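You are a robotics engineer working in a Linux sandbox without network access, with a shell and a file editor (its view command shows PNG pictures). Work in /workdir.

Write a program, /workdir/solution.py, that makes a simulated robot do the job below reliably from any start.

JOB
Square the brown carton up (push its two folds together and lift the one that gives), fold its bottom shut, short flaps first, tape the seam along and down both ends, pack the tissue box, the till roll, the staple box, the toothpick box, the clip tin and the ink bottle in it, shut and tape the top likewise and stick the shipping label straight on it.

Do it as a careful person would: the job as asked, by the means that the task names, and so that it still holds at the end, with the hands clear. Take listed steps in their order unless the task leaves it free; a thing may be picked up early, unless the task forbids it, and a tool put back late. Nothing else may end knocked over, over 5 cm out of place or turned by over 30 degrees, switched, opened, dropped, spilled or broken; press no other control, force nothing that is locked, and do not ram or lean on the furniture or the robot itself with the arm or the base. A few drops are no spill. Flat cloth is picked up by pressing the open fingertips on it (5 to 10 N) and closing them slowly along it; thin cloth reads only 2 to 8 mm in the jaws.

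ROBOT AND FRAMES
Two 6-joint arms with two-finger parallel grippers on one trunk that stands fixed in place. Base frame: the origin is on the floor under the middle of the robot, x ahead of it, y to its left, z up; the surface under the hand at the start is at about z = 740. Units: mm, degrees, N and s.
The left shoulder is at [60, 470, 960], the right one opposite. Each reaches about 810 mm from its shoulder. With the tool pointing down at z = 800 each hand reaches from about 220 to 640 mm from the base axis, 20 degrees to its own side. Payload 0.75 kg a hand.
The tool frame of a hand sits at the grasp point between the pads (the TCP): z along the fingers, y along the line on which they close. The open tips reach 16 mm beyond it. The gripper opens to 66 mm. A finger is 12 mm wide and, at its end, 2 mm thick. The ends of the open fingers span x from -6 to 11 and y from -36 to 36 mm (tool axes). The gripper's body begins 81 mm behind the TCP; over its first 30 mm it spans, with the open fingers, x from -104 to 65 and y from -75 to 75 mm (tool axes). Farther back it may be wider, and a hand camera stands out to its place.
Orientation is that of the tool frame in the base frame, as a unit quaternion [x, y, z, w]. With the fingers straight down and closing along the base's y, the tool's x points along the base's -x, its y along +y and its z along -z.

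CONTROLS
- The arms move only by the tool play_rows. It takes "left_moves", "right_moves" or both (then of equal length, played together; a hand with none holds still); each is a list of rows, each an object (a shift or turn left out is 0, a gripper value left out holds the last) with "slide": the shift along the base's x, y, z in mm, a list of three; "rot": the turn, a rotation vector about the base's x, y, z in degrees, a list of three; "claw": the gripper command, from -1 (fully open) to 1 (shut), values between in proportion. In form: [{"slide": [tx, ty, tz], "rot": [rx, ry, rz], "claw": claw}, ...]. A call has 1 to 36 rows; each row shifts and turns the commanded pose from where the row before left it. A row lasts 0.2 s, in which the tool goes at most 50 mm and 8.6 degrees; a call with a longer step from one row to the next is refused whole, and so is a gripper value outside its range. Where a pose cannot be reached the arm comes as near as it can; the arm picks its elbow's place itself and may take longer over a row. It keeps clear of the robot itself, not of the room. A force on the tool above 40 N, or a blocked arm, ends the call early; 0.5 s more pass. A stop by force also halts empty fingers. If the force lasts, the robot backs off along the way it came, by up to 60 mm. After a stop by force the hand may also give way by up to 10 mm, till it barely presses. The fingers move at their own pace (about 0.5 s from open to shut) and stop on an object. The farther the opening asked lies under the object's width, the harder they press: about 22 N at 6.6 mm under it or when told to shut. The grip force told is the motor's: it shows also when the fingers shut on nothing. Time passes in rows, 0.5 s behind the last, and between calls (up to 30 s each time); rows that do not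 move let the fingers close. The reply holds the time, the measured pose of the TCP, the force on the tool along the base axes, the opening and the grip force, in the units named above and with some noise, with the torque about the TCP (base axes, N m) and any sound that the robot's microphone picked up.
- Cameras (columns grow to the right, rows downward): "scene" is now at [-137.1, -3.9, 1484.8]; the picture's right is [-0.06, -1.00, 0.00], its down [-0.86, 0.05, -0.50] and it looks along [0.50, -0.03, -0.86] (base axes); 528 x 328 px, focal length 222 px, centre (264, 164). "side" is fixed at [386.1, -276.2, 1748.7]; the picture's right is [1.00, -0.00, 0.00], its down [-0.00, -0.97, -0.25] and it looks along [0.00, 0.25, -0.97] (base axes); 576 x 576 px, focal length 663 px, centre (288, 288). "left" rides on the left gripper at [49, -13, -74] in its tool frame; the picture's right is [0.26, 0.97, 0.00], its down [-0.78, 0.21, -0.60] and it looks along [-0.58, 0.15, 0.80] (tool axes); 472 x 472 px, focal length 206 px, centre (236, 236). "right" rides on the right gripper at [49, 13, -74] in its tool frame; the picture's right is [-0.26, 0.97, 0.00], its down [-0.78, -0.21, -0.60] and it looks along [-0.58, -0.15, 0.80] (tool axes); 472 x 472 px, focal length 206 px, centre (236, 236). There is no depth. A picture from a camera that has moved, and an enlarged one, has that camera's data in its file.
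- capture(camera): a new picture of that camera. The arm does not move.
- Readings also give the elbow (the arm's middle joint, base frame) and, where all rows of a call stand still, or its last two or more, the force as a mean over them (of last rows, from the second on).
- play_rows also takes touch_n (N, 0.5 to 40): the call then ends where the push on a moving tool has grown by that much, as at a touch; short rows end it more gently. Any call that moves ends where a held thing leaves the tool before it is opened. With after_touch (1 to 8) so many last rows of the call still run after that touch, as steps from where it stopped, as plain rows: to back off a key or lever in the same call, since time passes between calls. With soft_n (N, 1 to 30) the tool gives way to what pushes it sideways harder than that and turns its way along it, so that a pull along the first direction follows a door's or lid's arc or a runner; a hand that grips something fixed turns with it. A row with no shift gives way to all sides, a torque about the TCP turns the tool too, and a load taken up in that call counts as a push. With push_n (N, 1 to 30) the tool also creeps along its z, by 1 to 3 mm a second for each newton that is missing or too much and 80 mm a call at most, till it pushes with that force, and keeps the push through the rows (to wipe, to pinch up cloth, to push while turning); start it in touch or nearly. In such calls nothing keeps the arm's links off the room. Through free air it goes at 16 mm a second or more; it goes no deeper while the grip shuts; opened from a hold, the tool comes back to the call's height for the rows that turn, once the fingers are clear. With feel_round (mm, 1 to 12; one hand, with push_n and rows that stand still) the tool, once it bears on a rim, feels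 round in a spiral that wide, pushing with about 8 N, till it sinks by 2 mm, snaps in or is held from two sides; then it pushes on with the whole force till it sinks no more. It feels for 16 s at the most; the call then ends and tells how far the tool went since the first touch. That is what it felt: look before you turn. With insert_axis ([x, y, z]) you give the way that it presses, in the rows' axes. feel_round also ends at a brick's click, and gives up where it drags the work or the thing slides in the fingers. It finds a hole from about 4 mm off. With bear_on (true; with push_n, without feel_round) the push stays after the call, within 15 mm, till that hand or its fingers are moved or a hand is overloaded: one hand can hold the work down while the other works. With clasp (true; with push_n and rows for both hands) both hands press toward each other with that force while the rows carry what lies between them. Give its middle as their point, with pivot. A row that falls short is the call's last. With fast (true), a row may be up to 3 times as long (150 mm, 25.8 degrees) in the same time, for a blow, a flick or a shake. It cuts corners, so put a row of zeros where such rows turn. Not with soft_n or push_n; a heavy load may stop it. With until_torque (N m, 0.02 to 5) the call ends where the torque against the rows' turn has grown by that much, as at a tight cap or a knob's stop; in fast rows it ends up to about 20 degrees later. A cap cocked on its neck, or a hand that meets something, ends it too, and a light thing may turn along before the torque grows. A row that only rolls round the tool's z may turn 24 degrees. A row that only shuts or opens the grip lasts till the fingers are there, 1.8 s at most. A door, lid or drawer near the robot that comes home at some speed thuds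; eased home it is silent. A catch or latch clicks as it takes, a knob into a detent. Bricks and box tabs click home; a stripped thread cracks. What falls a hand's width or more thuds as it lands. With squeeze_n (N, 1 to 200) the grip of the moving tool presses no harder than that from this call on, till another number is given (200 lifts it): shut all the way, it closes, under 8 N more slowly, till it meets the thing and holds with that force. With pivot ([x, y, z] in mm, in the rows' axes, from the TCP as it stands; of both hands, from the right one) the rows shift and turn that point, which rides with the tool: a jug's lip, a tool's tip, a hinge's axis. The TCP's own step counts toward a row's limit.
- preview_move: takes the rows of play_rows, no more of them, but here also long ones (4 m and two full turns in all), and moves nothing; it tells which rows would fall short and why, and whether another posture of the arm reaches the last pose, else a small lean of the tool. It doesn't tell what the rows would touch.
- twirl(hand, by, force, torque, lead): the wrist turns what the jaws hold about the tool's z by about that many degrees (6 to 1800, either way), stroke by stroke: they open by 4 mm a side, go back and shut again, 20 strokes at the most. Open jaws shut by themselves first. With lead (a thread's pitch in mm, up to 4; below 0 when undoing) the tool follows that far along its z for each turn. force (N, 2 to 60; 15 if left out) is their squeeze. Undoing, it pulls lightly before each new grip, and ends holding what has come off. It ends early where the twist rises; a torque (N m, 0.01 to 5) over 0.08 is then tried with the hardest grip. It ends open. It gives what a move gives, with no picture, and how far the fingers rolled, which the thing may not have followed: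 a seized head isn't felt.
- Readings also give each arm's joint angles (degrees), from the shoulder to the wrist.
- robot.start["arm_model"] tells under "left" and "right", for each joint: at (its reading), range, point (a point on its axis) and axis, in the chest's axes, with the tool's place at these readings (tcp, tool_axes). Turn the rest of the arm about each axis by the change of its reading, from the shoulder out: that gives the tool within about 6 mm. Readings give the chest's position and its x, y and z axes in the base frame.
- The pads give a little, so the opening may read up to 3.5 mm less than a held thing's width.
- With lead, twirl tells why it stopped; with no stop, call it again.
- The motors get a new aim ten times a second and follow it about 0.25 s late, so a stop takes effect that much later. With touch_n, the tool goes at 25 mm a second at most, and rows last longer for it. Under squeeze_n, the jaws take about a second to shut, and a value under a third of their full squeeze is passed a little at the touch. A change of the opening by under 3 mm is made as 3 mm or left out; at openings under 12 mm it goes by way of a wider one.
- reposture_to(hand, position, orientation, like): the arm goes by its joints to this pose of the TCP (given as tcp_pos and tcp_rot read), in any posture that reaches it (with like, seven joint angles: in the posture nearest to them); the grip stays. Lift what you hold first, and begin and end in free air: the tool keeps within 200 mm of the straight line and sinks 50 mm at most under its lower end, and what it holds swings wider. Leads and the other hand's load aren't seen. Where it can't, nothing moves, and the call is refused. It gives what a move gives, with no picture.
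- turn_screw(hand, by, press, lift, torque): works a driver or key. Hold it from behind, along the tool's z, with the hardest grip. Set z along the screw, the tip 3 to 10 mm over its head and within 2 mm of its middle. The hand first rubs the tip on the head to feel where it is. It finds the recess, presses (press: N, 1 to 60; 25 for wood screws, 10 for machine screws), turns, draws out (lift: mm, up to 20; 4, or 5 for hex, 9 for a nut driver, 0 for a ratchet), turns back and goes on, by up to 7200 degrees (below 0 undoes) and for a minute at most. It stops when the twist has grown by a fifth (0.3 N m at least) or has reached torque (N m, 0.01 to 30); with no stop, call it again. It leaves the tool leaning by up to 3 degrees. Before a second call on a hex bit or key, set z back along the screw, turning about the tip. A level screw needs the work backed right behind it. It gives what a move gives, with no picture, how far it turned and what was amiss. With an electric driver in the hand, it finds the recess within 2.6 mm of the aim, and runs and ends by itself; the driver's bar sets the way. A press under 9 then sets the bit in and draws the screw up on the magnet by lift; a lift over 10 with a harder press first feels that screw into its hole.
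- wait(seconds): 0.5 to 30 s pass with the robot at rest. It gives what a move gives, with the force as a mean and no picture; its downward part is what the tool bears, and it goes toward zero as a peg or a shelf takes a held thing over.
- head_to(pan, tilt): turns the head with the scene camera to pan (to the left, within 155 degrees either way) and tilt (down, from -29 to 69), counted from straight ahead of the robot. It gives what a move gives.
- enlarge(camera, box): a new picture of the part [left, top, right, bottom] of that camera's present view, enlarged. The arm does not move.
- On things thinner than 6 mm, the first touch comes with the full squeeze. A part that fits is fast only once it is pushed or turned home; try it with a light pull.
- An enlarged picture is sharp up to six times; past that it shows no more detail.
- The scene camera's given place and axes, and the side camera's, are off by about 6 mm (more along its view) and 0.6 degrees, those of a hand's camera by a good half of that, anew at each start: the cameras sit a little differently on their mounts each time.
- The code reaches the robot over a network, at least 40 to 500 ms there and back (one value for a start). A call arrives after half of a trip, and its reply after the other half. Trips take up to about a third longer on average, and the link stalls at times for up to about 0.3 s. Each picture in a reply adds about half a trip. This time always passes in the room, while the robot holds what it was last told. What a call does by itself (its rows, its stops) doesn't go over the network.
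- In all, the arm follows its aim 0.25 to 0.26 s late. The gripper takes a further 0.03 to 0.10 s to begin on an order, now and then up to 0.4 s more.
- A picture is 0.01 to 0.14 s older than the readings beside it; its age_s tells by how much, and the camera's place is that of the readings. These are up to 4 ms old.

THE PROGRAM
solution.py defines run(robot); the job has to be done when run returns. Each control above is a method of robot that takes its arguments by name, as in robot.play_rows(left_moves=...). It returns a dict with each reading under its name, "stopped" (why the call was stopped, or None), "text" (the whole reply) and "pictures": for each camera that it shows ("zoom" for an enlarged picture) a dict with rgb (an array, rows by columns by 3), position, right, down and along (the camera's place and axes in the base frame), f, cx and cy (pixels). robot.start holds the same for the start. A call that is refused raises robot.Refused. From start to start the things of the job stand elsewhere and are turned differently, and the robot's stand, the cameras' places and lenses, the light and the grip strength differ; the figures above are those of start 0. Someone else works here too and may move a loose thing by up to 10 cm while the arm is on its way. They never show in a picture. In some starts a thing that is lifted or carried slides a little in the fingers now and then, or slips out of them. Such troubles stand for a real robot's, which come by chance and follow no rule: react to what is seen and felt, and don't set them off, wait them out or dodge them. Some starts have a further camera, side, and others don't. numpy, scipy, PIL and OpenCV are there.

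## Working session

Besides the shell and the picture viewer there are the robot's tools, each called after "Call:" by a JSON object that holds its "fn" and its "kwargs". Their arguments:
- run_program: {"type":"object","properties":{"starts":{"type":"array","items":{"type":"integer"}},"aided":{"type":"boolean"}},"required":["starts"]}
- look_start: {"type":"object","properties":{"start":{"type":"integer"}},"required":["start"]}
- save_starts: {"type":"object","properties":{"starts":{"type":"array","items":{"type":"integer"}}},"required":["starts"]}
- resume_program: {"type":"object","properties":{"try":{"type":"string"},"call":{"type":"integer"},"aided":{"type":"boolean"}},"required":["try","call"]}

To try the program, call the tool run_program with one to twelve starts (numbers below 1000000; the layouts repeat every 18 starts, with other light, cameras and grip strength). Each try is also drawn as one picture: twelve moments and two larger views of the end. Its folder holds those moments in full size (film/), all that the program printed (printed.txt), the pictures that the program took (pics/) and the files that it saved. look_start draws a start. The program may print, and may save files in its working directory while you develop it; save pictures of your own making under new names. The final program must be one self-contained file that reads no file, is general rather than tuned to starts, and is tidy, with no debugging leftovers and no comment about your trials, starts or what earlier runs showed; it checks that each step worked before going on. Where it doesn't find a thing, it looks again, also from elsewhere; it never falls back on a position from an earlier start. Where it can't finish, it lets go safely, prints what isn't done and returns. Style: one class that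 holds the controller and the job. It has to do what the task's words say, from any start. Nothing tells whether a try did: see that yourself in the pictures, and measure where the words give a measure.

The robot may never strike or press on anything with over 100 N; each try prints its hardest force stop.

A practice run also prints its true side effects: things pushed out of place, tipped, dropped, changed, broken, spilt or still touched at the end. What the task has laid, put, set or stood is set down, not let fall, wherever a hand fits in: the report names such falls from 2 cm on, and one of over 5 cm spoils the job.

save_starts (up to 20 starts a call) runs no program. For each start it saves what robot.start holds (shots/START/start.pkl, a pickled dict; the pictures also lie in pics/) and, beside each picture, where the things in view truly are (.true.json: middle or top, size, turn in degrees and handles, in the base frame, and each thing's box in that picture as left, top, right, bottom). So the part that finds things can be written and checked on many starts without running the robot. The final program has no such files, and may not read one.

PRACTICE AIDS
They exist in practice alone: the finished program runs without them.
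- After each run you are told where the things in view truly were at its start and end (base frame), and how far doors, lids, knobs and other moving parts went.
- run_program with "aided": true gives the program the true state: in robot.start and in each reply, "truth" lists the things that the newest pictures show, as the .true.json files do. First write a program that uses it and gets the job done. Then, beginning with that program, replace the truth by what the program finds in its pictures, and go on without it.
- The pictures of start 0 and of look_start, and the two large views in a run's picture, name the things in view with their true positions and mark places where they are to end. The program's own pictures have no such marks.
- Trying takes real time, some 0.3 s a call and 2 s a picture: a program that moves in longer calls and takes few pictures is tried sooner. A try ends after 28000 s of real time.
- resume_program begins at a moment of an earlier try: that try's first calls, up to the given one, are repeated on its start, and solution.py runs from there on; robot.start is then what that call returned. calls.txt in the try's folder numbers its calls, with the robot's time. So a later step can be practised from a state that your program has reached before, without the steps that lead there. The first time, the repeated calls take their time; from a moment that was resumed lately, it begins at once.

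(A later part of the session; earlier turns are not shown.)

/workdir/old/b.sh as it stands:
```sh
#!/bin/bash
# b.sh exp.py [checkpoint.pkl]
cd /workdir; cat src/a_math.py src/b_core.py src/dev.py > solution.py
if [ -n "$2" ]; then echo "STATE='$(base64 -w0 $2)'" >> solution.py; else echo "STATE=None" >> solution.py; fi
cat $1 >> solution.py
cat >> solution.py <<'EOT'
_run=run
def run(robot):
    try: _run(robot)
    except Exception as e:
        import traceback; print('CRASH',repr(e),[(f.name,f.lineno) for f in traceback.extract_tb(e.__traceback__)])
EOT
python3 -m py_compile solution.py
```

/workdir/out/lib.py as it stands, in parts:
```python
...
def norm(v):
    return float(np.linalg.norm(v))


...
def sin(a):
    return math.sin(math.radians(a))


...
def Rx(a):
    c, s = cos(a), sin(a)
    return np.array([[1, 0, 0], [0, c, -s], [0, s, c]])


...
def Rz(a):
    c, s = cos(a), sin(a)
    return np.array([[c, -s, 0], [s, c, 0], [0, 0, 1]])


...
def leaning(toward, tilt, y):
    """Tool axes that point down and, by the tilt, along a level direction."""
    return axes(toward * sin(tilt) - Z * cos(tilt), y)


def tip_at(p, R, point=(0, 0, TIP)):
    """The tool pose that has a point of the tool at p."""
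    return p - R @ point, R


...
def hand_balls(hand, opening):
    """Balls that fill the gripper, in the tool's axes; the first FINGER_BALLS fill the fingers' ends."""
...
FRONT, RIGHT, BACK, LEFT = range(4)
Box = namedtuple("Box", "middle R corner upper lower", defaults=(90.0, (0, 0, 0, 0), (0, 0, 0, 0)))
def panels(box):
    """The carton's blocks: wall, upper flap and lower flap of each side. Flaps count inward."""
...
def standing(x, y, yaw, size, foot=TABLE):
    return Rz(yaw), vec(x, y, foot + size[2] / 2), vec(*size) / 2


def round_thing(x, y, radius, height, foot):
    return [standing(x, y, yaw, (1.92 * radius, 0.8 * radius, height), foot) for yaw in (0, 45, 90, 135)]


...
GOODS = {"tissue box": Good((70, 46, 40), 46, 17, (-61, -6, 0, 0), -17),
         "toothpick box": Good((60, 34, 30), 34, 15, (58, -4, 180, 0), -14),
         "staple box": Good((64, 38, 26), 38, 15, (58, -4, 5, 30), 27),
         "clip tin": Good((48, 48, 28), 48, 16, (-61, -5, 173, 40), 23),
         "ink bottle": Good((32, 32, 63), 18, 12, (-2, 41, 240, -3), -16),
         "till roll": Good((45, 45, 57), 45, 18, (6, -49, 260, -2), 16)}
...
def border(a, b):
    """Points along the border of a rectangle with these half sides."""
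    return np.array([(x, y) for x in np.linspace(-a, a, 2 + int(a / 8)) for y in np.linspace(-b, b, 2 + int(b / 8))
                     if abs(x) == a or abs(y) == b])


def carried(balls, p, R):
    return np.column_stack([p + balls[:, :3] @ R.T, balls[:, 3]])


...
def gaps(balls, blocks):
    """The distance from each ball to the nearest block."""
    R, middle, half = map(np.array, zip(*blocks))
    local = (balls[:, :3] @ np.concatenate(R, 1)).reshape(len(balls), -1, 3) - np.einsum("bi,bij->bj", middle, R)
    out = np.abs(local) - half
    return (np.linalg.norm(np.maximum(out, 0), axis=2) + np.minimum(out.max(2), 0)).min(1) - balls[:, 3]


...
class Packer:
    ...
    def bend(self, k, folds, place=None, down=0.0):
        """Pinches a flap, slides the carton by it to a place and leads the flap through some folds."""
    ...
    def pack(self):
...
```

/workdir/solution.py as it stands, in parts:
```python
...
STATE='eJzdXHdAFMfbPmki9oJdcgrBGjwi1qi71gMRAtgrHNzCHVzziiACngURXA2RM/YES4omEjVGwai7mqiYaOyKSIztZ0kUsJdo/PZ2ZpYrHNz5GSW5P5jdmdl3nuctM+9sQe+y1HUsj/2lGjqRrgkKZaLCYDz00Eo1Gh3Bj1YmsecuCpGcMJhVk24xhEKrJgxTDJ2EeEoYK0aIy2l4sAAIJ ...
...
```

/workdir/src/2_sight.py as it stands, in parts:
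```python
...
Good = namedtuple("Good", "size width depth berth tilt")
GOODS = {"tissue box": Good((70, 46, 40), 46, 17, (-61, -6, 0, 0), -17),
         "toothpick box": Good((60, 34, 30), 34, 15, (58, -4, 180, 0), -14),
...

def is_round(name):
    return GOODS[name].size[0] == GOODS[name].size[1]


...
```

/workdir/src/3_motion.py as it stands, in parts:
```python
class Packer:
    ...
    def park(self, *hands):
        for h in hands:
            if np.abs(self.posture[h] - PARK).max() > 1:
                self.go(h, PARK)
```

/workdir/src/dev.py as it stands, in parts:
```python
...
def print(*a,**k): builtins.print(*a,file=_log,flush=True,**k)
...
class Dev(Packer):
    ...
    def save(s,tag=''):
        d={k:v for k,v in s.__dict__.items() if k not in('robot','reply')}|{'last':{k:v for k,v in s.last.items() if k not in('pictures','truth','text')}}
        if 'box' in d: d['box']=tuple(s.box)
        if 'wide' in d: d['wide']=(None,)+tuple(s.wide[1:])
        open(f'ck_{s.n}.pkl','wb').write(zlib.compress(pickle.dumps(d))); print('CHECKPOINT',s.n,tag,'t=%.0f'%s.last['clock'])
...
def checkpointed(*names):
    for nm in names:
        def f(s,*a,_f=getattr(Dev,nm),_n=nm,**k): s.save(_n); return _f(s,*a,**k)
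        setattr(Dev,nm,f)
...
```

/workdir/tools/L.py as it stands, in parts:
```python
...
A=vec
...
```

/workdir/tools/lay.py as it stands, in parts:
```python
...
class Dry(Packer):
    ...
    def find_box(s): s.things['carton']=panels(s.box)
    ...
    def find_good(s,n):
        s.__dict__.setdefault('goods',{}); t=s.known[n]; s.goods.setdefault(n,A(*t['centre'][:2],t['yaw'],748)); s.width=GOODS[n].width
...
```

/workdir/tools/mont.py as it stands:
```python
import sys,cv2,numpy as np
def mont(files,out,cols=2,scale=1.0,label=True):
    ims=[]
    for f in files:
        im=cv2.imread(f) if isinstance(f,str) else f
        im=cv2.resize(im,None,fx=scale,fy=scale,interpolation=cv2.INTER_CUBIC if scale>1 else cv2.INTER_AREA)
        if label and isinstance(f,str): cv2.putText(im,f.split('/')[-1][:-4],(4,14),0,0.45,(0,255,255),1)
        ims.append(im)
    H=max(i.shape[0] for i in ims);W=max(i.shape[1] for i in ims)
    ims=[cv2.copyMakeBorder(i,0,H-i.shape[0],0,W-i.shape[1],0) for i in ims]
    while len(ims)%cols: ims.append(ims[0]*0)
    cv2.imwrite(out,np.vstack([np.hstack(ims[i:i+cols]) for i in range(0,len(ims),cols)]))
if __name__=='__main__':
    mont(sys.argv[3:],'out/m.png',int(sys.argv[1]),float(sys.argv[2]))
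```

```bash
cd /workdir && cat src/dev.py b.sh v.sh e.py tools/L.py tools/lay.py /tmp/t3.py; ls runs | tail -20; ls shots
```

```text
import builtins, pickle, base64, json, traceback, zlib
np.set_printoptions(precision=1,suppress=True,linewidth=200)
_log=open('log.txt','w')
def print(*a,**k): builtins.print(*a,file=_log,flush=True,**k)
A=vec
I=lambda v:np.round(v).astype(int)
def pack_view(v): return (np.clip(v.rgb+.5,0,255).astype(np.uint8),)+tuple(v[1:])
EDGE=[230,260,230,245,320,240,255,290,260,245,240,270,280,260,235,245,300,240]
LAY=[(420,-77),(485,-79),(441,-155),(462,-31),(518,-66),(490,-182),(452,-121),(503,-135),(492,-126),(449,-75),(480,-128),(516,-139),(506,-128),(510,-205),(451,-81),(455,-93),(538,-184),(493,-114)]
SIDES=('front','right','back','left')
def true_box(truth,near):
    T={t['name'][13:]:t for t in truth if t['name'].startswith('brown carton')}
    now=lambda n,d=0:T.get(n,{}).get('now',d)
    cs=[now(n,None) for n in('left wall','right wall')]+[180-now('back wall') if 'back wall' in T else None]; cs=[c for c in cs if c is not None]
    corner=np.mean(cs) if cs else 90.
    fl=min(near.lower)>80; up,lo=(tuple(now(f'{k} {e} flap',d) for k in SIDES) for e,d in(('bottom',90*(fl or min(near.upper)>80)),('top',90*(fl and min(near.upper)>80))))
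    names=[n for k in SIDES for n in((k+' wall' if k!='front' else ''),k+' bottom flap',k+' top flap')]
    def res(x,R0):
        R=turn(x[3:6])@R0; P=panels(Box(x[:3],R,x[6],up,lo)); o=[[(x[6]-corner)*(3 if cs else .01)]]
        for i,n in enumerate(names):
            if n in T:
                o.append(P[i][1]-T[n]['centre'])
                if 'axis' in T[n]: o.append(60*np.cross(P[i][0][:,0 if i%3 else 2],T[n]['axis']))
        return np.concatenate(o)
    f,R0=min(((least_squares(res,np.r_[near.middle,0,0,0,corner],args=(near.R@M,)),near.R@M) for M in(np.eye(3),Rx(180),Ry(180),Rz(180))),key=lambda c:c[0].cost)
    x=f.x; R=turn(x[3:6])@R0; c=x[6]; sw=lambda a,o:tuple(a[i] for i in o)
    bs=[Box(x[:3],R,c,up,lo),Box(x[:3],R@Rz(180),c,sw(up,(2,3,0,1)),sw(lo,(2,3,0,1))),Box(x[:3],R@Rx(180),180-c,sw(lo,(2,1,0,3)),sw(up,(2,1,0,3))),Box(x[:3],R@Ry(180),180-c,sw(lo,(0,3,2,1)),sw(up,(0,3,2,1)))]
    return min(bs,key=lambda b:norm(turn_of(b.R@near.R.T)))
class Dev(Packer):
    n=0
    def __init__(s,robot,state=None):
        s.reply=robot.start; s.known={}
        if state:
            s.robot=robot; s.__dict__.update(pickle.loads(zlib.decompress(base64.b64decode(state))))
            s.things.pop('red tape gun',0); s.__dict__.setdefault('gun_home',s.gun)
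            if 'box' in s.__dict__: s.box=Box(*s.box)
            if 'wide' in s.__dict__: s.wide=View(*s.wide)
            if 'left_tcp_pos' in robot.start: s.last=robot.start
        else: super().__init__(robot)
        for t in robot.start.get('truth',[]): s.known[t['name']]=t
    def call(s,name,**k):
        r=super().call(name,**k); s.n+=1; s.reply=r
        if r.get('stopped'): print(f'   [{s.n}] STOP',r['stopped'][:110])
        if r.get('heard') and r['heard']!='rip': print(f'   [{s.n}] HEARD',r['heard'])
        for l in r.get('text','').split('\n'):
            if 'out of reach' in l: print(f'   [{s.n}]',l[:170])
        for t in r.get('truth',[]): s.known[t['name']]=t
        return r
    def save(s,tag=''):
        d={k:v for k,v in s.__dict__.items() if k not in('robot','reply')}|{'last':{k:v for k,v in s.last.items() if k not in('pictures','truth','text')}}
        if 'box' in d: d['box']=tuple(s.box)
        if 'wide' in d: d['wide']=(None,)+tuple(s.wide[1:])
        open(f'ck_{s.n}.pkl','wb').write(zlib.compress(pickle.dumps(d))); print('CHECKPOINT',s.n,tag,'t=%.0f'%s.last['clock'])
    def dump(s,tag,**d):
        d={k:pack_view(v) if isinstance(v,View) else v for k,v in d.items()}
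        pickle.dump(d|{'truth':s.reply.get('truth'),'known':s.known,'q':{h:s.joints(h) for h in HANDS},'open':{h:s.opening(h) for h in HANDS}},open(f'd_{s.n:04d}_{tag}.pkl','wb'))
    def thing(s,name): return s.known.get(name)
    def cs(s):
        T={t['name']:t for t in s.reply.get('truth',[])}; o=''
        for n in('brown carton','brown carton inside'):
            if n in T: t=T[n]; o+=f"{n[13:15]}{I(t.get('centre',t.get('top')))} yaw={t['yaw']:.0f} tilt={t.get('tilt')} "; break
        for n,t in sorted(T.items()):
            if 'now' in t and abs(t['now']-90)>2.5 and abs(t['now'])>2.5: o+=''.join(w[0].upper() if i==0 else w[0] for i,w in enumerate(n.split()[2:4]))+f"={t['now']:.0f} "
        print('      ',o)
    def ts(s,name):
        t=[t for t in s.reply.get('truth',[]) if t['name']==name]; print('      ',t and {k:v for k,v in t[0].items() if k not in('box','size')})
    def true_grip(s):
        t=[t for t in s.reply.get('truth',[]) if t['name']=='red tape gun']
        if not t: return None
        p,R=s.pose('right'); c,h=(A(*t[0]['centre'])-p)@R,(A(*t[0]['handles'][0])-p)@R; d=c-h
        a=np.degrees(np.arctan2(-d[0],d[2])); w=np.degrees(np.arcsin(d[1]/norm(d)))-10
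        return a,w,h+3.6*unit(d*(1,0,1)),t[0]
    def gs(s):
        g=s.true_grip()
        if g and s.opening('right')<30 and norm(g[2])<60:
            print('       gun angle %.0f wag %.0f grip'%g[:2],I(g[2]),'tilt',g[3]['tilt'],'roller',I((s.tip('right')-s.on_top(0,0))@s.box.R),'low',g[3]['foot_top_z'][0],'op %.1f'%s.opening('right'))
    def find_grasp(s):
        v=s.see('right'); a,w,h,t=s.true_grip(); Am=holding_gun(np.zeros(3),np.eye(3),a)[1]; d=Am@(h-A(0,0,3))
        g=A(a,d[0],-d[2]-7); s.dump('held',view=v,guess=s.__dict__.get('grasp'),true=g,wag=w,tool=s.pose('right')); print('grasp',g,'y %.0f'%d[1]); s.carry_gun(g)
    def true_roller(s):
        s.call('capture',camera='scene'); g=s.true_grip()
        if not g: return ''
        t=g[3]; R=s.pose('right')[1]; G=R@holding_gun(np.zeros(3),np.eye(3),g[0],0,0,-g[1])[1].T
        return f"TRUE {I((A(*t['centre'])+G@ROLLER-s.on_top(0,0))@s.box.R)} a={g[0]:.0f} wag={g[1]:.0f} tilt={t['tilt']} lean={np.degrees(np.arcsin(G[2,1])):.0f} yaw={np.degrees(G[:,2]@s.box.R[:,0]):.0f}"
    def roll(s,*a):
        o=super().roll(*a); heard=s.last.get('heard'); print(f'[{s.n}]',*a,'off',I(o),'felt',I(s.felt),'steer',I(s.steer),s.true_roller() if s.watch else '',heard or ''); s.last['heard']=heard; return o
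    watch=False
    def peek(s,c,P,mm):
        if c=='scene': return s.zoom(A(*P),mm)
        cam=s.mounted(c,View(None,0,0,205.5,A(235.5,235.5))) if c in HANDS else view_of(s.call('capture',camera=c)['pictures'][c])
        size=2*cam.centre+1; half=size*min(.5,cam.f*mm/max(1,(P-cam.p)@cam.R[:,2])/size[1]); at=np.clip(project(cam,A(*P)),half,size-half)
        s.call('enlarge',camera=c,box=[int(b) for b in(*(at-half),*(at+half))])
    def feltf(s,h):
        q=s.joints(h); cmd=inverse(h,*s.aim[h],q-s.zero[h])
        d=cmd+s.zero[h]+sag(h,q)-q-wind_up(h,q,*s.load[h])
        J=np.column_stack([wind_up(h,q,e,s.point[h]) for e in np.eye(3)])
        return np.linalg.lstsq(J/JOINT_FRICTION[:,None],d/JOINT_FRICTION,rcond=None)[0]
    def show(s,tag='',hs=HANDS,C=np.eye(3)):
        o=f'[{s.n}] {tag}'
        for h in hs:
            p,R=s.pose(h); gp,gR=s.goal[h]
            try: f=I(s.feltf(h)@C)
            except Exception: f=None
            o+=f' | {h[0]} e={I((p+R@s.point[h]-gp-gR@s.point[h])@C)} r={norm(turn_of(R@gR.T)):.0f} f={f} op={s.opening(h):.0f}'
        print(o)
    def adjust(s,place,sightings):
        0 and s.dump('cal',place=place,mount=dict(s.mount),sightings=[(c,q,pack_view(v),(r[0][1:],r[1])) for c,q,v,r in sightings])
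        super().adjust(place,sightings); print('views',len(sightings),'flat',s.flat)
    def true_survey(s):
        for tag,P in (('goods',A(490,s.flat[1]+310,770)),('gun',A(440,s.flat[1]-390,770))): s.dump(tag,view=s.zoom(P,220),wide=s.mounted('scene',s.wide))
        for n,t in s.known.items():
            if 'size' in t and 'centre' in t and 'carton' not in n and n!='red tape gun': s.things[n]=[(Rz(t['yaw']),A(*t['centre']),A(*t['size'])/2)]
        for g in('till roll','clip tin','ink bottle'): t=s.known[g]; s.things[g]=round_thing(*t['centre'][:2],t['size'][0]/2,t['size'][2],748)
        s.edge=EDGE[int(np.argmin([norm(s.flat[:2]-p) for p in LAY]))]
        s.set_gun(); s.gun_home=s.gun
    def find_gun(s):
        s.dump('gun',view=s.zoom(A(*s.gun[:2],770),200),balls=np.vstack([s.balls(h) for h in HANDS])); g=s.gun; s.set_gun(); t=s.known['red tape gun']; print(f'[{s.n}] gun off',s.gun-g,t['centre'][2],t.get('tilt'))
    def find_good(s,n):
        s.__dict__.setdefault('goods',{}); t=s.known[n]; g=s.goods.get(n,A(*t['centre'][:2],t['yaw'],748))
        s.dump('good',view=s.zoom(A(*g[:2],770),130),name=n,guess=g,balls=np.vstack([s.balls(h) for h in HANDS])); t=s.known[n]
        s.goods[n]=A(*t['centre'][:2],t['yaw'],t['foot_top_z'][0]); s.things[n]=good_blocks(n,*s.goods[n]); print(f'[{s.n}]',n,s.goods[n],'off',(s.goods[n]-g)[:2],'tilt',t['tilt'],'' if t in s.reply['truth'] else 'HIDDEN')
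    def set_gun(s):
        t=s.known['red tape gun']; G,C=A(*t['centre']),Rz(t['yaw']); s.gun=A(*G[:2],t['yaw'])
        s.things['gun']=[(C,G+C@A(-93,-17,0),A(65,11,20)),(C,G+C@A(125,-35,0),A(30,28,29))]+[(C@Rz(a),G+C@A(43,7.5,0),A(53,22,29)) for a in(0,45,90,135)]
    def find_flat(s):
        s.dump('flat',view=s.zoom(A(*s.flat[:2],740)+Rz(s.flat[2])[:,0]*80,190),guess=s.flat); b=true_box(s.reply['truth'],lying(*s.flat)); f=A(*panels(b)[0][1][:2],heading(b.R[:,0]))
        print(f'[{s.n}] flat',f,'off',f-s.flat); s.flat=f; s.things['carton']=flat_carton(*f)
    def find_box(s):
        v=s.zoom(s.box.middle,210); b=true_box(s.reply['truth'],s.box)
        if min(s.box.lower)>80: b=b._replace(lower=s.box.lower)
        s.dump('box',view=v,guess=tuple(s.box),true=tuple(b),balls=np.vstack([s.balls(h) for h in HANDS]))
        print(f'[{s.n}] box',I(b.middle),'yaw %.0f'%heading(b.R[:,0]),'off',I(b.middle-s.box.middle),I(turn_of(b.R@s.box.R.T)),'corner %.0f'%b.corner,I(b.upper),I(b.lower)); s.box=b; s.things['carton']=panels(b)
    def squeeze(s,place,*a):
        super().squeeze(place,*a)
        if a[0] in(135,): s.show(f'th={a[0]} span={s.span():.0f}',C=Rz(place[2]))
    def prise_open(s,k):
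        r=super().prise_open(k); print('prise',k,r); return r
    verbose=False
    def grip(s,h,o,**k):
        r=super().grip(h,o,**k)
        if o==0: print(f'[{s.n}] grip',h,r,s.last[h+'_gripper_force'])
        return r
    def follow(s,paths,*a,**k):
        r=super().follow(paths,*a,**k)
        if s.verbose: s.show(hs=list(paths),C=s.box.R); s.cs(); s.gs()
        return r
def checkpointed(*names):
    for nm in names:
        def f(s,*a,_f=getattr(Dev,nm),_n=nm,**k): s.save(_n); return _f(s,*a,**k)
        setattr(Dev,nm,f)
def verbose(*names):
    for nm in names:
        def f(s,*a,_f=getattr(Dev,nm),**k):
            Dev.verbose=True
            try: return _f(s,*a,**k)
            finally: Dev.verbose=False
        setattr(Dev,nm,f)
def after(name,f):
    g=getattr(Dev,name)
    def w(s,*a,**k): r=g(s,*a,**k); f(s); return r
    setattr(Dev,name,w)
def stepwise(look=None):
    f=Dev.follow
    def g(s,paths,*a,**k):
        for i in range(len(next(iter(paths.values())))):
            r=f(s,{h:p[i:i+1] for h,p in paths.items()},*a,**k)
            if look: look(s)
            if r: return r
    Dev.follow=g
#!/bin/bash
# b.sh exp.py [checkpoint.pkl]
cd /workdir; cat src/[0-9]*.py src/dev.py > solution.py
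if [ -n "$2" ]; then echo "STATE='$(base64 -w0 $2)'" >> solution.py; else echo "STATE=None" >> solution.py; fi
cat $1 >> solution.py
cat >> solution.py <<'EOT'
_run=run
def run(robot):
    try: _run(robot)
    except Exception as e:
        print('CRASH',repr(e),[(f.name,f.lineno) for f in traceback.extract_tb(e.__traceback__)][2:])
    robot.head_to(pan=120,tilt=-20)
EOT
python3 -m py_compile solution.py
#!/bin/bash
# v.sh n cols scale : log + last n pics of the newest run
cd /workdir; R=$(ls -d runs/* | tail -1); echo $R; cut -c1-230 $R/log.txt | tail -${4:-70}
python3 tools/mont.py ${2:-3} ${3:-1} $(ls $R/pics/*${5:-zoom}.png | sort -V | tail -${1:-3})
def run(robot):
    b=Dev(robot,STATE); Dev.verbose=True; b.box=b.box._replace(lower=(90,)*4)
    b.bend(BACK,(-10,-25,-45,-65,-35),down=8)
    b.bend(FRONT,(-10,-25,-45,-65,-80,-42),down=8)
    Dev.verbose=False; b.park('right'); b.find_box(); b.save()
import glob,pickle,json,sys,os,time
sys.path.insert(0,'/workdir/tools')
from mont import mont
_src=''.join(open(f).read() for f in sorted(glob.glob('/workdir/src/[0-9]*.py')))
open('/workdir/out/lib.py','w').write(_src)
exec(compile(_src,'/workdir/out/lib.py','exec'))
np.set_printoptions(precision=1,suppress=True,linewidth=200)
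A=vec
def bgr(v): return np.ascontiguousarray(np.clip(v.rgb if hasattr(v,'rgb') else v,0,255).astype(np.uint8)[:,:,::-1])
def dots(im,uv,col=(0,255,0),r=1):
    for q in np.reshape(uv,(-1,2)):
        if abs(q).max()<5000: cv2.circle(im,(int(round(q[0]*8)),int(round(q[1]*8))),int(r*8),col,-1,cv2.LINE_AA,3)
    return im
exec(open('/workdir/tools/L.py').read())
EDGE=[230,260,230,245,320,240,255,290,260,245,240,270,280,260,235,245,300,240]
def truth(n):
    for f in sorted(glob.glob('/workdir/runs/*/d_*_gun.pkl')):
        if int(f.split('start')[1].split('/')[0])%18==n: return pickle.load(open(f,'rb'))['known']
HAVE=sorted({int(f.split('start')[1].split('/')[0])%18 for f in glob.glob('/workdir/runs/*/d_*_gun.pkl')})
class Dry(Packer):
    def __init__(s,n):
        class R: start=pickle.load(open(f'/workdir/shots/{n}/start.pkl','rb'))
        s.dry=False; super().__init__(R); s.dry=True; s.known=K=truth(n); s.jaw={h:66 for h in HANDS}; s.log=[]; s.no=n
        for h in HANDS: s.posture[h]=PARK.copy(); s.goal[h]=s.forward(h,PARK)
        t=K['brown carton inside']; s.flat=A(*(t['top']+Rz(t['yaw'])[:,1]*45)[:2],t['yaw']); s.edge=EDGE[n]
        m=A(*s.flat[:2],0)+Rz(s.flat[2])[:,0]*80; s.things['sheet']=[standing(m[0]+330,m[1],0,(200,600,400))]
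        for nm,t in K.items():
            if 'size' in t and 'centre' in t and 'carton' not in nm and nm!='red tape gun': s.things[nm]=[(Rz(t['yaw']),A(*t['centre']),A(*t['size'])/2)]
        for g in('till roll','clip tin','ink bottle'): t=K[g]; s.things[g]=round_thing(*t['centre'][:2],t['size'][0]/2,t['size'][2],748)
        t=K['red tape gun']; G,C=A(*t['centre']),Rz(t['yaw']); s.gun=A(*G[:2],t['yaw'])
        s.things['gun']=[(C,G+C@A(-93,-17,0),A(65,11,20)),(C,G+C@A(125,-35,0),A(30,28,29))]+[(C@Rz(a),G+C@A(43,7.5,0),A(53,22,29)) for a in(0,45,90,135)]
    def joints(s,h): return s.posture[h] if s.dry else super().joints(h)
    def opening(s,h): return s.jaw[h]
    def play(s,postures,jaws=None,hold=0,**o):
        s.jaw.update(jaws or {})
        for k in range(len(next(iter(postures.values())))):
            for h in postures: s.posture[h]=postures[h][k]
            s.log.append((dict(s.posture),dict(s.jaw),{h:s.balls(h) for h in HANDS}))
        for h in postures: s.goal[h]=s.forward(h,s.posture[h])
    def find_flat(s): s.things['carton']=flat_carton(*s.flat)
    def slide_flat(s,p): f=s.flat; super().slide_flat(p); s.note+=f' slide{np.round(s.flat-f)}'
    def span(s): return max(super().span(),371) if s.tip('right')[2]<760 else super().span()
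    note=''
    def report(s,tag='',skip=('carton',)):
        o=f'{s.no:2d} {tag}'
        for h in HANDS:
            qs=[l[0][h] for l in s.log]; k=int(np.argmin([min(margin(q),q[2]-24,abs(q[4])) for q in qs])); q=qs[k]
            B=[l[2][h] for l in s.log]
            c=min((gaps(np.vstack([x[(20 if nm=='table' else 0):] for x in B]),bs).min(),nm[:7]) for nm,bs in s.things.items() if nm not in skip)
            o+=f' | {h[0]} sl {min(margin(q),q[2]-24,abs(q[4])):3.0f}@{k}/{len(qs)} {np.round(q).astype(int)} q2max {max(q[2] for q in qs):.0f} cl {c[0]:3.0f} {c[1]:7s}'
        d=[]
        for l in s.log:
            a,b=(l[2][h] for h in HANDS); d.append((cdist(a[:,:3],b[:,:3])-a[:,3:]-b[:,3]).min())
        print(' '.join(o.split()),f'arms {min(d):.0f}@{np.argmin(d)}',s.note); s.log=[]; s.note=''
    def find_box(s): s.things['carton']=panels(s.box)
    def grip(s,h,o,**k): super().grip(h,o); return max(o,2)
    def choose(s,h,what,ways,near=None,want=20.,least=0.,**where):
        ways=list(ways)
        try: return super().choose(h,what,ways,want=want,least=least,**where)
        except Trouble:
            if not ways or 'a place' in what: raise
            res=[]
            for i,(c,poses,key) in enumerate(ways):
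                qs=[near]
                for p in poses: qs.append(s.inverse(h,*p,qs[-1]))
                sl=[slack(q) for q in qs[1:]]; res.append((sum(min(x,3) for x in sl),i,sl,qs[1:]))
            res=sorted(res,key=lambda r:-r[0])[:30]
            if min(res[0][2])>=2:
                rm,r=max(((s.room(h,r[3],**where),r) for r in res if min(r[2])>=2),key=lambda c:c[0].min()); B=s.balls(h,r[3][rm.argmin()],where.get('opening'))
                print('   way',r[1],'room',rm.astype(int),sorted((int(gaps(B,bs).min()),nm) for nm,bs in s.things.items())[:3])
            else: r=res[0]; print('   way',r[1],'slack',np.array(r[2]).astype(int),r[3][int(np.argmin(r[2]))])
            raise
    def find_good(s,n):
        s.__dict__.setdefault('goods',{}); t=s.known[n]; s.goods.setdefault(n,A(*t['centre'][:2],t['yaw'],748)); s.width=GOODS[n].width
    width=2
    def grip(s,h,o,**k): super().grip(h,o); return max(o,s.width)
    def find_grasp(s): pass
    def find_gun(s): pass
    def packing(s): s.box=Box(A(*s.work_place((420,-400))[:2],792.25),Rz(-95),90,(-33,0,0,0),(90,)*4); s.find_box()
exec(open('/workdir/tools/lay.py').read())
for n in map(int,sys.argv[1].split(',')) if sys.argv[1]!='all' else HAVE:
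    b=Dry(n); b.box=upright(*b.work_place(),76); b.find_box()
    for f in sys.argv[2:]:
        try: exec(f.lstrip('-'))
        except Trouble as e: print(n,f,e); break
        if b.log and f[0]!='-': b.report(f[:14])
        b.log=[]
069_start10
070_start10
071_start10
072_start10
073_start10
074_start10
075_start10
076_start10
077_start10
078_start10
079_start10
080_start10
081_start10
082_start10
083_start10
084_start10
085_start10
086_start10
087_start10
088_start10
0
1
10
11
12
13
14
15
16
17
2
3
4
5
6
7
8
9
```

```bash
cd /workdir && python3 - <<'E'
import re
p='src/2_sight.py'; s=open(p).read()
a=s.index('GOODS = {'); b=s.index('def is_round')
s=s[:a]+'''GOODS = {"ink bottle": Good((32, 32, 63), 18, 12, (0, 48, 241, -2), -19),
         "till roll": Good((45, 45, 57), 45, 18, (-2, -50, 265, -2), 19),
         "toothpick box": Good((60, 34, 30), 34, 15, (61, -4, 180, 0), -15),
         "tissue box": Good((70, 46, 40), 46, 17, (-60, -3, -6, 0), -16),
         "clip tin": Good((48, 48, 28), 48, 16, (-61, -3, 170, 40), 23),
         "staple box": Good((64, 38, 26), 38, 15, (60, -5, 4, 30), 27)}


'''+s[b:]
open(p,'w').write(s)
E
time python3 /tmp/t3.py all "-b.packing()" 'b.pack();b.note=b.box.middle'
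```

```text
0 b.pack();b.not | l sl 14@398/1111 [ 35 56 54 15 64 -73] q2max 108 cl -2 table | r sl 2@507/1111 [ 37 -10 75 -13 124 -55] q2max 108 cl -42 tissue arms 384@299 [ 420.  -230.   792.2]
1 b.pack();b.not | l sl 19@389/1005 [61 51 64 0 64 21] q2max 124 cl -2 table | r sl 16@961/1005 [ 38 1 85 -22 110 124] q2max 111 cl -42 tissue arms 386@106 [ 420.  -260.   792.2]
2 b.pack();b.not | l sl 15@239/1063 [66 55 51 0 73 46] q2max 124 cl -2 table | r sl 19@1019/1063 [ 31 -5 92 -24 107 118] q2max 117 cl -42 tissue arms 353@583 [ 420.  -320.   792.2]
3 b.pack();b.not | l sl 27@595/1063 [55 43 79 0 58 55] q2max 124 cl -2 table | r sl 11@656/1063 [ 67 59 48 -16 67 -108] q2max 108 cl -42 tissue arms 341@281 [ 420.  -150.   792.2]
4 b.pack();b.not | l sl 15@960/1079 [ 60 55 59 -15 59 67] q2max 109 cl -2 table | r sl 19@479/1079 [ 59 51 66 -16 56 -113] q2max 108 cl -42 tissue arms 400@288 [ 435.  -230.   792.2]
5 b.pack();b.not | l sl 7@915/1092 [ 49 63 50 -46 47 77] q2max 108 cl -2 table | r sl 14@328/1092 [ 15 26 110 9 62 -161] q2max 120 cl -42 tissue arms 319@220 [ 420.  -365.   792.2]
6 b.pack();b.not | l sl 14@877/1024 [62 56 56 0 68 22] q2max 117 cl -2 table | r sl 19@94/1024 [51 51 60 20 70 84] q2max 111 cl -42 tissue arms 372@222 [ 420.  -265.   792.2]
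7 b.pack();b.not | l sl 7@385/1073 [ 33 63 46 31 62 -77] q2max 108 cl -2 table | r sl 21@648/1073 [ 64 49 68 -18 62 -88] q2max 113 cl -42 tissue arms 395@236 [ 420.  -280.   792.2]
8 b.pack();b.not | l sl 19@885/1003 [61 51 66 0 63 61] q2max 108 cl -2 table | r sl 18@97/1003 [54 52 59 19 76 68] q2max 112 cl -42 tissue arms 385@726 [ 420.  -270.   792.2]
9 b.pack();b.not | l sl 11@906/1049 [ 35 59 59 -47 39 75] q2max 108 cl -2 table | r sl 20@470/1049 [ 64 50 69 -13 70 -50] q2max 110 cl -42 tissue arms 384@419 [ 420.  -250.   792.2]
10 b.pack();b.not | l sl 16@205/1041 [ 43 54 52 0 74 -40] q2max 112 cl -2 table | r sl 19@93/1041 [54 51 59 19 76 68] q2max 108 cl -42 tissue arms 371@754 [ 420.  -240.   792.2]
11 b.pack();b.note=b.box.middle the left hand finds no way to carry the staple box
13 b.pack();b.note=b.box.middle the left hand finds no way to carry the tissue box
16 b.pack();b.not | l sl 11@1007/1163 [ 64 59 53 -14 45 -149] q2max 119 cl -2 table | r sl 17@338/1163 [ 17 26 109 10 62 -158] q2max 119 cl -42 tissue arms 350@809 [ 420.  -345.   792.2]
real	1m43.882s
user	1m51.642s
sys	0m1.177s
```

View /workdir/start0/pics/000_side.png

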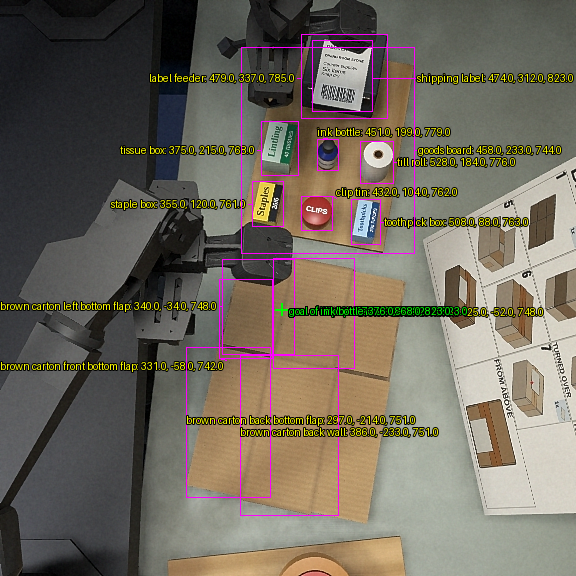

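```bash
cd /workdir && cat > e.py <<'E'
def run(robot):
    b=Dev(robot,STATE); Dev.verbose=True; b.box=b.box._replace(lower=(90,)*4)
    b.bend(FRONT,(-10,-25,-45,-65,-80,-40),down=8)
    Dev.verbose=False; b.park('right'); b.find_box(); checkpointed('pass_on','stow')
    b.pack()
    for n in GOODS: b.find_good(n)
    b.find_box(); b.save()
E
./b.sh e.py runs/086_start10/ck_349.pkl
```

```text
(no output)
```

Call:
{"fn": "resume_program", "kwargs": {"try": "086_start10", "call": 349, "aided": true}}

```text
start 10: the program ran to its end; ended at 702 s after 29 calls; force stops 0; side effects: none; picture: runs/089_start10/film.png
truly, at the start (base frame, mm): tissue box middle [453.0, 236.0, 768.0], turned 7.0 degrees; brown carton inside top [436.0, -119.0, 823.0], turned -101.0 degrees; till roll middle [473.0, 81.0, 776.0], turned -83.0 degrees; staple box middle [357.0, 224.0, 761.0], turned 7.0 degrees; toothpick box middle [377.0, 69.0, 763.0], turned 7.0 degrees; clip tin middle [367.0, 146.0, 762.0], turned -83.0 degrees; ink bottle middle [463.0, 159.0, 779.0], turned -83.0 degrees; shipping label middle [577.0, 173.0, 823.0], turned -83.0 degrees; brown carton left bottom flap middle [399.0, -86.0, 748.0], turned to 0.0 degrees (shut 90.0, open 0.0); brown carton front bottom flap middle [390.0, -110.0, 742.0], turned to 0.0 degrees (shut 90.0, open 0.0); goods board middle [498.0, 163.0, 744.0], turned -83.0 degrees; brown carton left wall middle [485.0, -103.0, 748.0], turned to 2.0 degrees (shut 90.0, open 0.0); brown carton back bottom flap middle [359.0, -267.0, 751.0], turned to 0.0 degrees (shut 90.0, open 0.0); brown carton back wall middle [449.0, -285.0, 751.0], turned to 178.0 degrees (shut 90.0, open 0.0); label feeder middle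 [603.0, 176.0, 785.0], turned -83.0 degrees; brown carton left top flap middle [570.0, -120.0, 748.0], turned to 0.0 degrees (shut 90.0, open 0.0)
truly, at the end (base frame, mm): brown carton middle [475.0, -193.0, 792.0], turned -73.0 degrees; tissue box middle [453.0, 238.0, 768.0], turned 7.0 degrees; brown carton inside top [397.0, -216.0, 748.0], turned -73.0 degrees; till roll middle [472.0, 83.0, 776.0], turned -83.0 degrees; staple box middle [357.0, 227.0, 761.0], turned 7.0 degrees; toothpick box middle [375.0, 72.0, 763.0], turned 7.0 degrees; clip tin middle [366.0, 150.0, 762.0], turned -83.0 degrees; ink bottle middle [332.0, -15.0, 771.0], turned -119.0 degrees; shipping label middle [577.0, 174.0, 823.0], turned -83.0 degrees; brown carton right top flap middle [427.0, -317.0, 880.0], turned to 0.4 degrees (shut 90.0, open 0.0); red tape gun middle [434.0, -470.0, 777.0], turned -10.0 degrees; tape gun board middle [441.0, -483.0, 744.0], turned -99.0 degrees; brown carton back top flap middle [312.0, -238.0, 883.0], turned to -8.2 degrees (shut 90.0, open 0.0); brown carton right wall middle [427.0, -317.0, 792.0], turned to 91.1 degrees (shut 90.0, open 0.0); brown carton back wall middle [317.0, -236.0, 792.0], turned to 88.9 degrees (shut 90.0, open 0.0); brown carton front top flap middle [475.0, -193.0, 884.0], turned to 0.0 degrees (shut 90.0, open 0.0)
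truly, parts that move: brown carton left bottom flap turns from 90 (shut) to 0 (open) degrees: 0 at the start, 0 to 89.9 on the way, 89.9 at the end; brown carton front bottom flap turns from 90 (shut) to 0 (open) degrees: 0 at the start, 0 to 90.2 on the way, 90.2 at the end; brown carton left wall turns from 90 (shut) to 0 (open) degrees: 2 at the start, 2 to 91.1 on the way, 91.1 at the end; brown carton back bottom flap turns from 90 (shut) to 0 (open) degrees: 0 at the start, 0 to 90.2 on the way, 90.2 at the end; brown carton back wall turns from 90 (shut) to 0 (open) degrees: 178 at the start, 88.9 to 178 on the way, 88.9 at the end; brown carton left top flap turns from 90 (shut) to 0 (open) degrees: 0 at the start, 0 to 0 on the way, -0 at the end; brown carton right top flap turns from 90 (shut) to 0 (open) degrees: 0.4 at the start, 0.4 to 0.4 on the way, 0.4 at the end; brown carton right wall turns from 90 (shut) to 0 (open) degrees: 91.1 at the start, 91.1 to 91.1 on the way, 91.1 at the end
```

```bash
cd /workdir && ./v.sh 2 2 1 90
```

```text
runs/089_start10
[351]  | r e=[-1  0  0] r=0 f=[ 1 -1 -2] op=36
       [ 521 -255  792] yaw=-95 tilt=90 
[352] grip right 2.5 33.3
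[353]  | r e=[  5  -3 -10] r=2 f=[0 0 0] op=2
       [ 520 -270  862] yaw=-98 tilt=118 Bt=-10 
[355]  | r e=[ 1 -1 -2] r=1 f=[-1 -1  3] op=24
       [ 475 -193  792] yaw=-73 tilt=90 Bt=-8 
[356] box [ 396 -215  793] yaw -73 off [-43  31   0] [ 0  0 22] corner 89 [-8  0  0  0] [90 90 90 90]
[359] box [ 396 -215  793] yaw -73 off [0 0 0] [0 0 0] corner 89 [-8  0  0  0] [90 90 90 90]
[360] ink bottle [462. 161. -83. 748.] off [0. 0.] tilt 0 
CHECKPOINT 360 pass_on t=667
[365] grip left 16.4 9.9
[376] ink bottle [ 332.  -15. -119.  740.] off [-2.6 -6.3] tilt 0 
[377] box [ 396 -215  793] yaw -73 off [0 0 0] [0 0 0] corner 89 [-8  0  0  0] [90 90 90 90]
CHECKPOINT 377 stow t=698
CRASH RuntimeError('the right hand finds no way to carry the ink bottle') [('pack', 1388), ('f', 1540), ('stow', 1379), ('carry', 1338)]
```

```bash
cd /tmp && ls -t *.py | head -8; cat $(grep -l "berth\|GOODS" /tmp/*.py | xargs ls -t | head -1)
```

```text
b.py
a.py
flex3.py
flex2.py
flex.py
t3.py
t4.py
t2.py
exec(open('/workdir/tools/lay.py').read())
for n in range(18):
    K={}
    for f in glob.glob(f'/workdir/shots/{n}/pics/*.true.json'):
        d=json.load(open(f)); d=d if isinstance(d,list) else [v for v in d.values() if isinstance(v,list)][0]
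        for t in d: K[t['name']]=t
    miss=[m for m in list(GOODS)+['red tape gun','tape gun board','goods board','label feeder','shipping label','brown carton inside'] if m not in K]
    if n in HAVE: K=truth(n); miss=''
    o=''
    for g in list(GOODS)+['shipping label']:
        if g in K:
            d=A(*K[g]['centre'])-shoulder('left'); r=norm(d[:2])
            if r>560: o+=f" {g[:5]} {r:.0f}/{wrap(K[g]['yaw']-heading(d),180):.0f}/R{norm((A(*K[g]['centre'])-shoulder('right'))[:2]):.0f}"
    print(n,o,miss)
```

```bash
cd /tmp && cat a.py
```

```text
exec(open('/workdir/tools/lay.py').read())
for n in range(18):
    K={}
    for f in glob.glob(f'/workdir/shots/{n}/pics/*.true.json'):
        d=json.load(open(f)); d=d if isinstance(d,list) else [v for v in d.values() if isinstance(v,list)][0]
        for t in d: K[t['name']]=t
    miss=[m for m in list(GOODS)+['red tape gun','tape gun board','goods board','label feeder','shipping label','brown carton inside'] if m not in K]
    if n in HAVE: K=truth(n); miss=''
    o=''
    for g in list(GOODS)+['shipping label']:
        if g in K:
            d=A(*K[g]['centre'])-shoulder('left'); r=norm(d[:2])
            if r>560: o+=f" {g[:5]} {r:.0f}/{wrap(K[g]['yaw']-heading(d),180):.0f}/R{norm((A(*K[g]['centre'])-shoulder('right'))[:2]):.0f}"
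    print(n,o,miss)
```

```bash
cd /tmp && cat b.py; python3 a.py
```

```text
exec(open('/workdir/tools/L.py').read())
box=Box(A(0,0,792.25),np.eye(3),90,(-33,0,0,0),(90,)*4); P=[p for i,p in enumerate(panels(box)) if i%3<2]
S={'tissue':(70,46,40),'tooth':(60,34,30),'staple':(64,38,26),'tin':(48,48,28),'roll':(45,45,57),'ink':(32,32,63)}
mode=int(sys.argv[1]); rng=np.random.default_rng(mode)
on=[{'staple':'tissue','tin':'tooth'},{'tin':'tissue','staple':'tooth'}][mode]
foot={n:747.5+(S[on[n]][2] if n in on else 0)-3.5*(n in('roll','ink')) for n in S}
def blocks(n,u,v,yaw,t): return round_thing(u,v,S[n][0]/2,S[n][2],foot[n]) if S[n][0]==S[n][1] else [standing(u,v,yaw,S[n],foot[n])]
def rim(n,u,v,yaw,t):
    z=foot[n]+10
    if S[n][0]==S[n][1]: b=np.array([Rz(a)[:2,0]*S[n][0]/2 for a in range(0,360,20)])
    else: b=border(S[n][0]/2,S[n][1]/2)
    return carried(np.column_stack([b,np.zeros((len(b),2))]),A(u,v,z),Rz(yaw))
L={'tissue':A(-58,-4,0,-15),'tooth':A(62,-4,180,-15),'staple':A(-58,-4,180,25),'tin':A(62,-4,0,25),'ink':A(0,48,240,-20),'roll':A(0,-46,300,25)}
if mode: L['staple'],L['tin']=L['tin'],L['staple']
N=['ink','roll','tooth','tissue','tin','staple']; L.update(tissue=A(-61,-6,0,-17),tooth=A(58,-4,180,-14),staple=A(58,-4,5,27),tin=A(-61,-5,173,23),roll=A(4,-52,270,18)); rng=np.random.default_rng(int(sys.argv[2]))
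def clear(n,L):
    u,v,yaw,t=L[n]; w=18 if n=='ink' else S[n][1]; d=11 if n=='ink' else 16
    p,R=tip_at(A(u,v,foot[n]+S[n][2]-d),Rz(yaw)@leaning(X,t,Y)); B=carried(hand_balls('right',w+8),p,R); r=rim(n,*L[n])
    oth=[b for m in N[:N.index(n)] if m!=on.get(n) for b in blocks(m,*L[m])]
    o=[gaps(np.vstack([B+(0,0,z,0) for z in range(0,150,25)]),P).min(),gaps(r,P).min()+2]
    o+=[gaps(B,oth).min(),gaps(r,oth).min()] if oth else [99,99]
    if n in on: o.append(16-norm(L[n][:2]-L[on[n]][:2])*1.5)
    return np.array(o)
def score(L): return sum(np.exp(-clear(n,L)/2.5).sum()*(1+abs(L[n][3])/50) for n in N)
s=score(L); t0=time.time()
while time.time()-t0<70:
    M={n:v.copy() for n,v in L.items()}; n=N[rng.integers(6)]; d=rng.normal(0,(3,3,8,3))*rng.choice([.3,1,3,12])*(rng.random(4)<.6); M[n]+=d; M[n][3]=np.clip(M[n][3],-25,30)
    for m in on:
        if on[m]==n: M[m][:2]+=d[:2]
    if abs(M[n][0])>90 or abs(M[n][1])>65: continue
    c=score(M)
    if c<s: s,L=c,M
for n in N: print(mode,n,np.round(L[n]),np.round(clear(n,L)))
0  tooth 589/-62/R716 
1  
2  shipp 579/-52/R747 
3  shipp 561/-68/R846 
4  tooth 616/-48/R768 
5  tooth 580/30/R846 tissu 600/47/R664 clip  621/-54/R787 stapl 670/41/R732 
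6  shipp 578/-55/R791 
7  till  605/11/R789 tooth 632/-70/R697 
8  shipp 643/-80/R803 
9  tooth 590/22/R979 tissu 587/40/R800 clip  623/-61/R923 stapl 665/35/R872 
10  till  567/-40/R689 shipp 596/-53/R825 
11  ink b 576/-37/R806 tooth 587/40/R929 tissu 640/57/R768 clip  640/-44/R891 stapl 698/50/R856 
12  till  573/-34/R631 shipp 592/-48/R767 ['red tape gun', 'tape gun board', 'label feeder']
13  ink b 627/7/R809 tissu 705/-84/R835 clip  623/-2/R904 stapl 700/88/R926 shipp 651/17/R700 
14  ['red tape gun', 'tape gun board']
15  ['red tape gun', 'tape gun board', 'label feeder']
16  tissu 576/-73/R802 
17  shipp 574/-54/R789 ['red tape gun', 'tape gun board', 'goods board', 'label feeder']
```

```bash
cd /workdir && cat > tools/berth.py <<'E'
exec(open('/workdir/tools/L.py').read())
box=Box(A(0,0,792.25),np.eye(3),90,(0,0,0,0),(90,)*4); P=[p for i,p in enumerate(panels(box)) if i%3<2]
S={'tissue':(70,46,40),'tooth':(60,34,30),'staple':(64,38,26),'tin':(48,48,28),'roll':(45,45,57),'ink':(32,32,63)}
def run(on,N,L,seed,T,maxroll=8):
  rng=np.random.default_rng(seed); L={n:A(*v) for n,v in L.items()}
  foot={n:747.5+(S[on[n]][2] if n in on else 0)-2*(n in('roll','ink')) for n in S}
  def blocks(n,u,v,yaw,t,r): return round_thing(u,v,S[n][0]/2,S[n][2],foot[n]) if S[n][0]==S[n][1] else [standing(u,v,yaw,S[n],foot[n])]
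  RIM={n:np.array([Rz(a)[:2,0]*S[n][0]/2 for a in range(0,360,20)]) if S[n][0]==S[n][1] else border(S[n][0]/2,S[n][1]/2) for n in S}
  def rim(n,u,v,yaw,t,r): b=RIM[n]; return carried(np.column_stack([b,np.zeros((len(b),2))]),A(u,v,foot[n]+10),Rz(yaw))
  cache={}
  def own(n,x):
    k=(n,)+tuple(x)
    if k not in cache:
      u,v,yaw,t,ro=x; w=18 if n=='ink' else S[n][1]; d=11 if n=='ink' else 14
      p,R=tip_at(A(u,v,foot[n]+S[n][2]-d+w/2*abs(sin(ro))),Rz(yaw)@Rx(ro)@leaning(X,t,Y)); B=carried(hand_balls('right',w+8),p,R); r=rim(n,*x)
      cache[k]=B,r,[gaps(np.vstack([B+(0,0,z,0) for z in range(0,150,25)]),P).min(),gaps(r,P).min()+2],blocks(n,*x)
    return cache[k]
  def clear(n,L):
    B,r,o,_=own(n,L[n]); oth=[b for m in N[:N.index(n)] if m!=on.get(n) for b in own(m,L[m])[3]]
    o=o+([gaps(B,oth).min()+1,gaps(r,oth).min()+1] if oth else [99,99])
    if n in on: o.append(20-norm(L[n][:2]-L[on[n]][:2])*1.5)
    return np.array(o)
  def score(L): return np.log(sum(np.exp(-clear(n,L)/2.5).sum()*(1+abs(L[n][3])/50+abs(L[n][4])/10) for n in N))
  s=score(L); t0=time.time()
  while time.time()-t0<T:
    M={n:v.copy() for n,v in L.items()}; n=N[rng.integers(6)]; d=rng.normal(0,(3,3,8,3,2))*rng.choice([.3,1,3,12])*(rng.random(5)<.6); M[n]+=d; M[n][3]=np.clip(M[n][3],-25,30); k=maxroll*(n not in('ink','roll')); M[n][4]=np.clip(M[n][4],-k,k)
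    for m in on:
        if on[m]==n: M[m][:2]+=d[:2]
    if abs(M[n][0])>90 or abs(M[n][1])>65: continue
    c=score(M)
    if c<s+0.15*rng.exponential()*max(0,1-(time.time()-t0)/T/.8): s,L=c,M
  print('score %.1f'%(-s*2.5),on)
  for n in N: print('  ',n,np.round(L[n]).astype(int),np.round(clear(n,L)).astype(int))
E
cat > /tmp/b1.py <<'E'
exec(open('/workdir/tools/berth.py').read())
k=int(sys.argv[1])
if k==0:
  run({'tin':'tissue','staple':'tooth'},['tooth','tissue','staple','tin','roll','ink'],dict(tissue=(-32,-38,270,15,8),tooth=(32,-38,270,15,-8),tin=(-32,-38,270,15,8),staple=(32,-38,270,15,-8),roll=(-22,40,90,20,0),ink=(25,45,90,20,0)),0,100)
  run({'tin':'tissue','staple':'tooth'},['roll','ink','tooth','tissue','staple','tin'],dict(tissue=(-55,0,45,-15,0),tooth=(55,0,225,-15,0),tin=(-55,0,225,20,0),staple=(55,0,45,25,0),roll=(-2,-50,265,19,0),ink=(0,48,72,30,0)),0,100)
else:
  run({'staple':'tissue','tin':'tooth'},['tooth','tissue','staple','tin','roll','ink'],dict(tissue=(-32,-38,270,15,8),tooth=(32,-38,270,15,-8),staple=(-32,-38,270,15,8),tin=(32,-38,270,15,-8),roll=(-22,40,90,20,0),ink=(25,45,90,20,0)),0,100)
  run({'staple':'tissue','tin':'tooth'},['tooth','tissue','staple','tin','roll','ink'],dict(tissue=(-32,-38,270,15,8),tooth=(32,-38,270,15,-8),staple=(-32,-38,270,15,8),tin=(32,-38,270,15,-8),roll=(-22,40,90,20,0),ink=(25,45,90,20,0)),0,100,14)
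E
(python3 /tmp/b1.py 0 > /tmp/o0 & python3 /tmp/b1.py 1 > /tmp/o1; wait); cat /tmp/o0 /tmp/o1
```

```text
score 6.4 {'tin': 'tissue', 'staple': 'tooth'}
   tooth [-56 -26 216  28  -2] [12 17 99 99]
   tissue [ 55 -28 311  28   0] [13 12 32 37]
   staple [-56 -25 597  30  -8] [17 17 30 39 19]
   tin [ 55 -28 308  29   8] [20 28 34 57 20]
   roll [ 3 32 44 26  0] [14 28 14 23]
   ink [  0 -49 288  30   0] [14 17 12 17]
score 4.4 {'tin': 'tissue', 'staple': 'tooth'}
   roll [  72   28 1113   30    0] [11 12 99 99]
   ink [ 27  54 778  30   0] [12 12 13 15]
   tooth [-25  21 754  10   8] [11 31 41 17]
   tissue [  16  -28 -144   16    8] [13 15 11 22]
   staple [-26  21 396  10   8] [12 27 14 16 19]
   tin [  16  -28 -411   22    0] [19 30 23 22 20]
score -0.5 {'staple': 'tissue', 'tin': 'tooth'}
   tooth [38 27 37 29 -1] [12 23 99 99]
   tissue [ 38  27 397  26   0] [13 15 10  6]
   staple [  37   28 1125   22    0] [18 18 24 21 18]
   tin [  35   25 -320   19    0] [10 33  8  1 14]
   roll [ -51  -35 -128   30    0] [18 25 20 52]
   ink [ 55 -47 309  30   0] [16 19 16 32]
score 5.9 {'staple': 'tissue', 'tin': 'tooth'}
   tooth [ 34 -34 321  30  -1] [14 16 99 99]
   tissue [-48  -8 387 -10   0] [ 8 17 25 16]
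   staple [ -49  -10 -118   21   -9] [16 26 34 39 17]
   tin [ 33 -35 305  25  -7] [19 23 23 23 18]
   roll [  57   39 -311   30    0] [14 20 15 33]
   ink [  4  37 408  26   0] [16 29 15 17]
```

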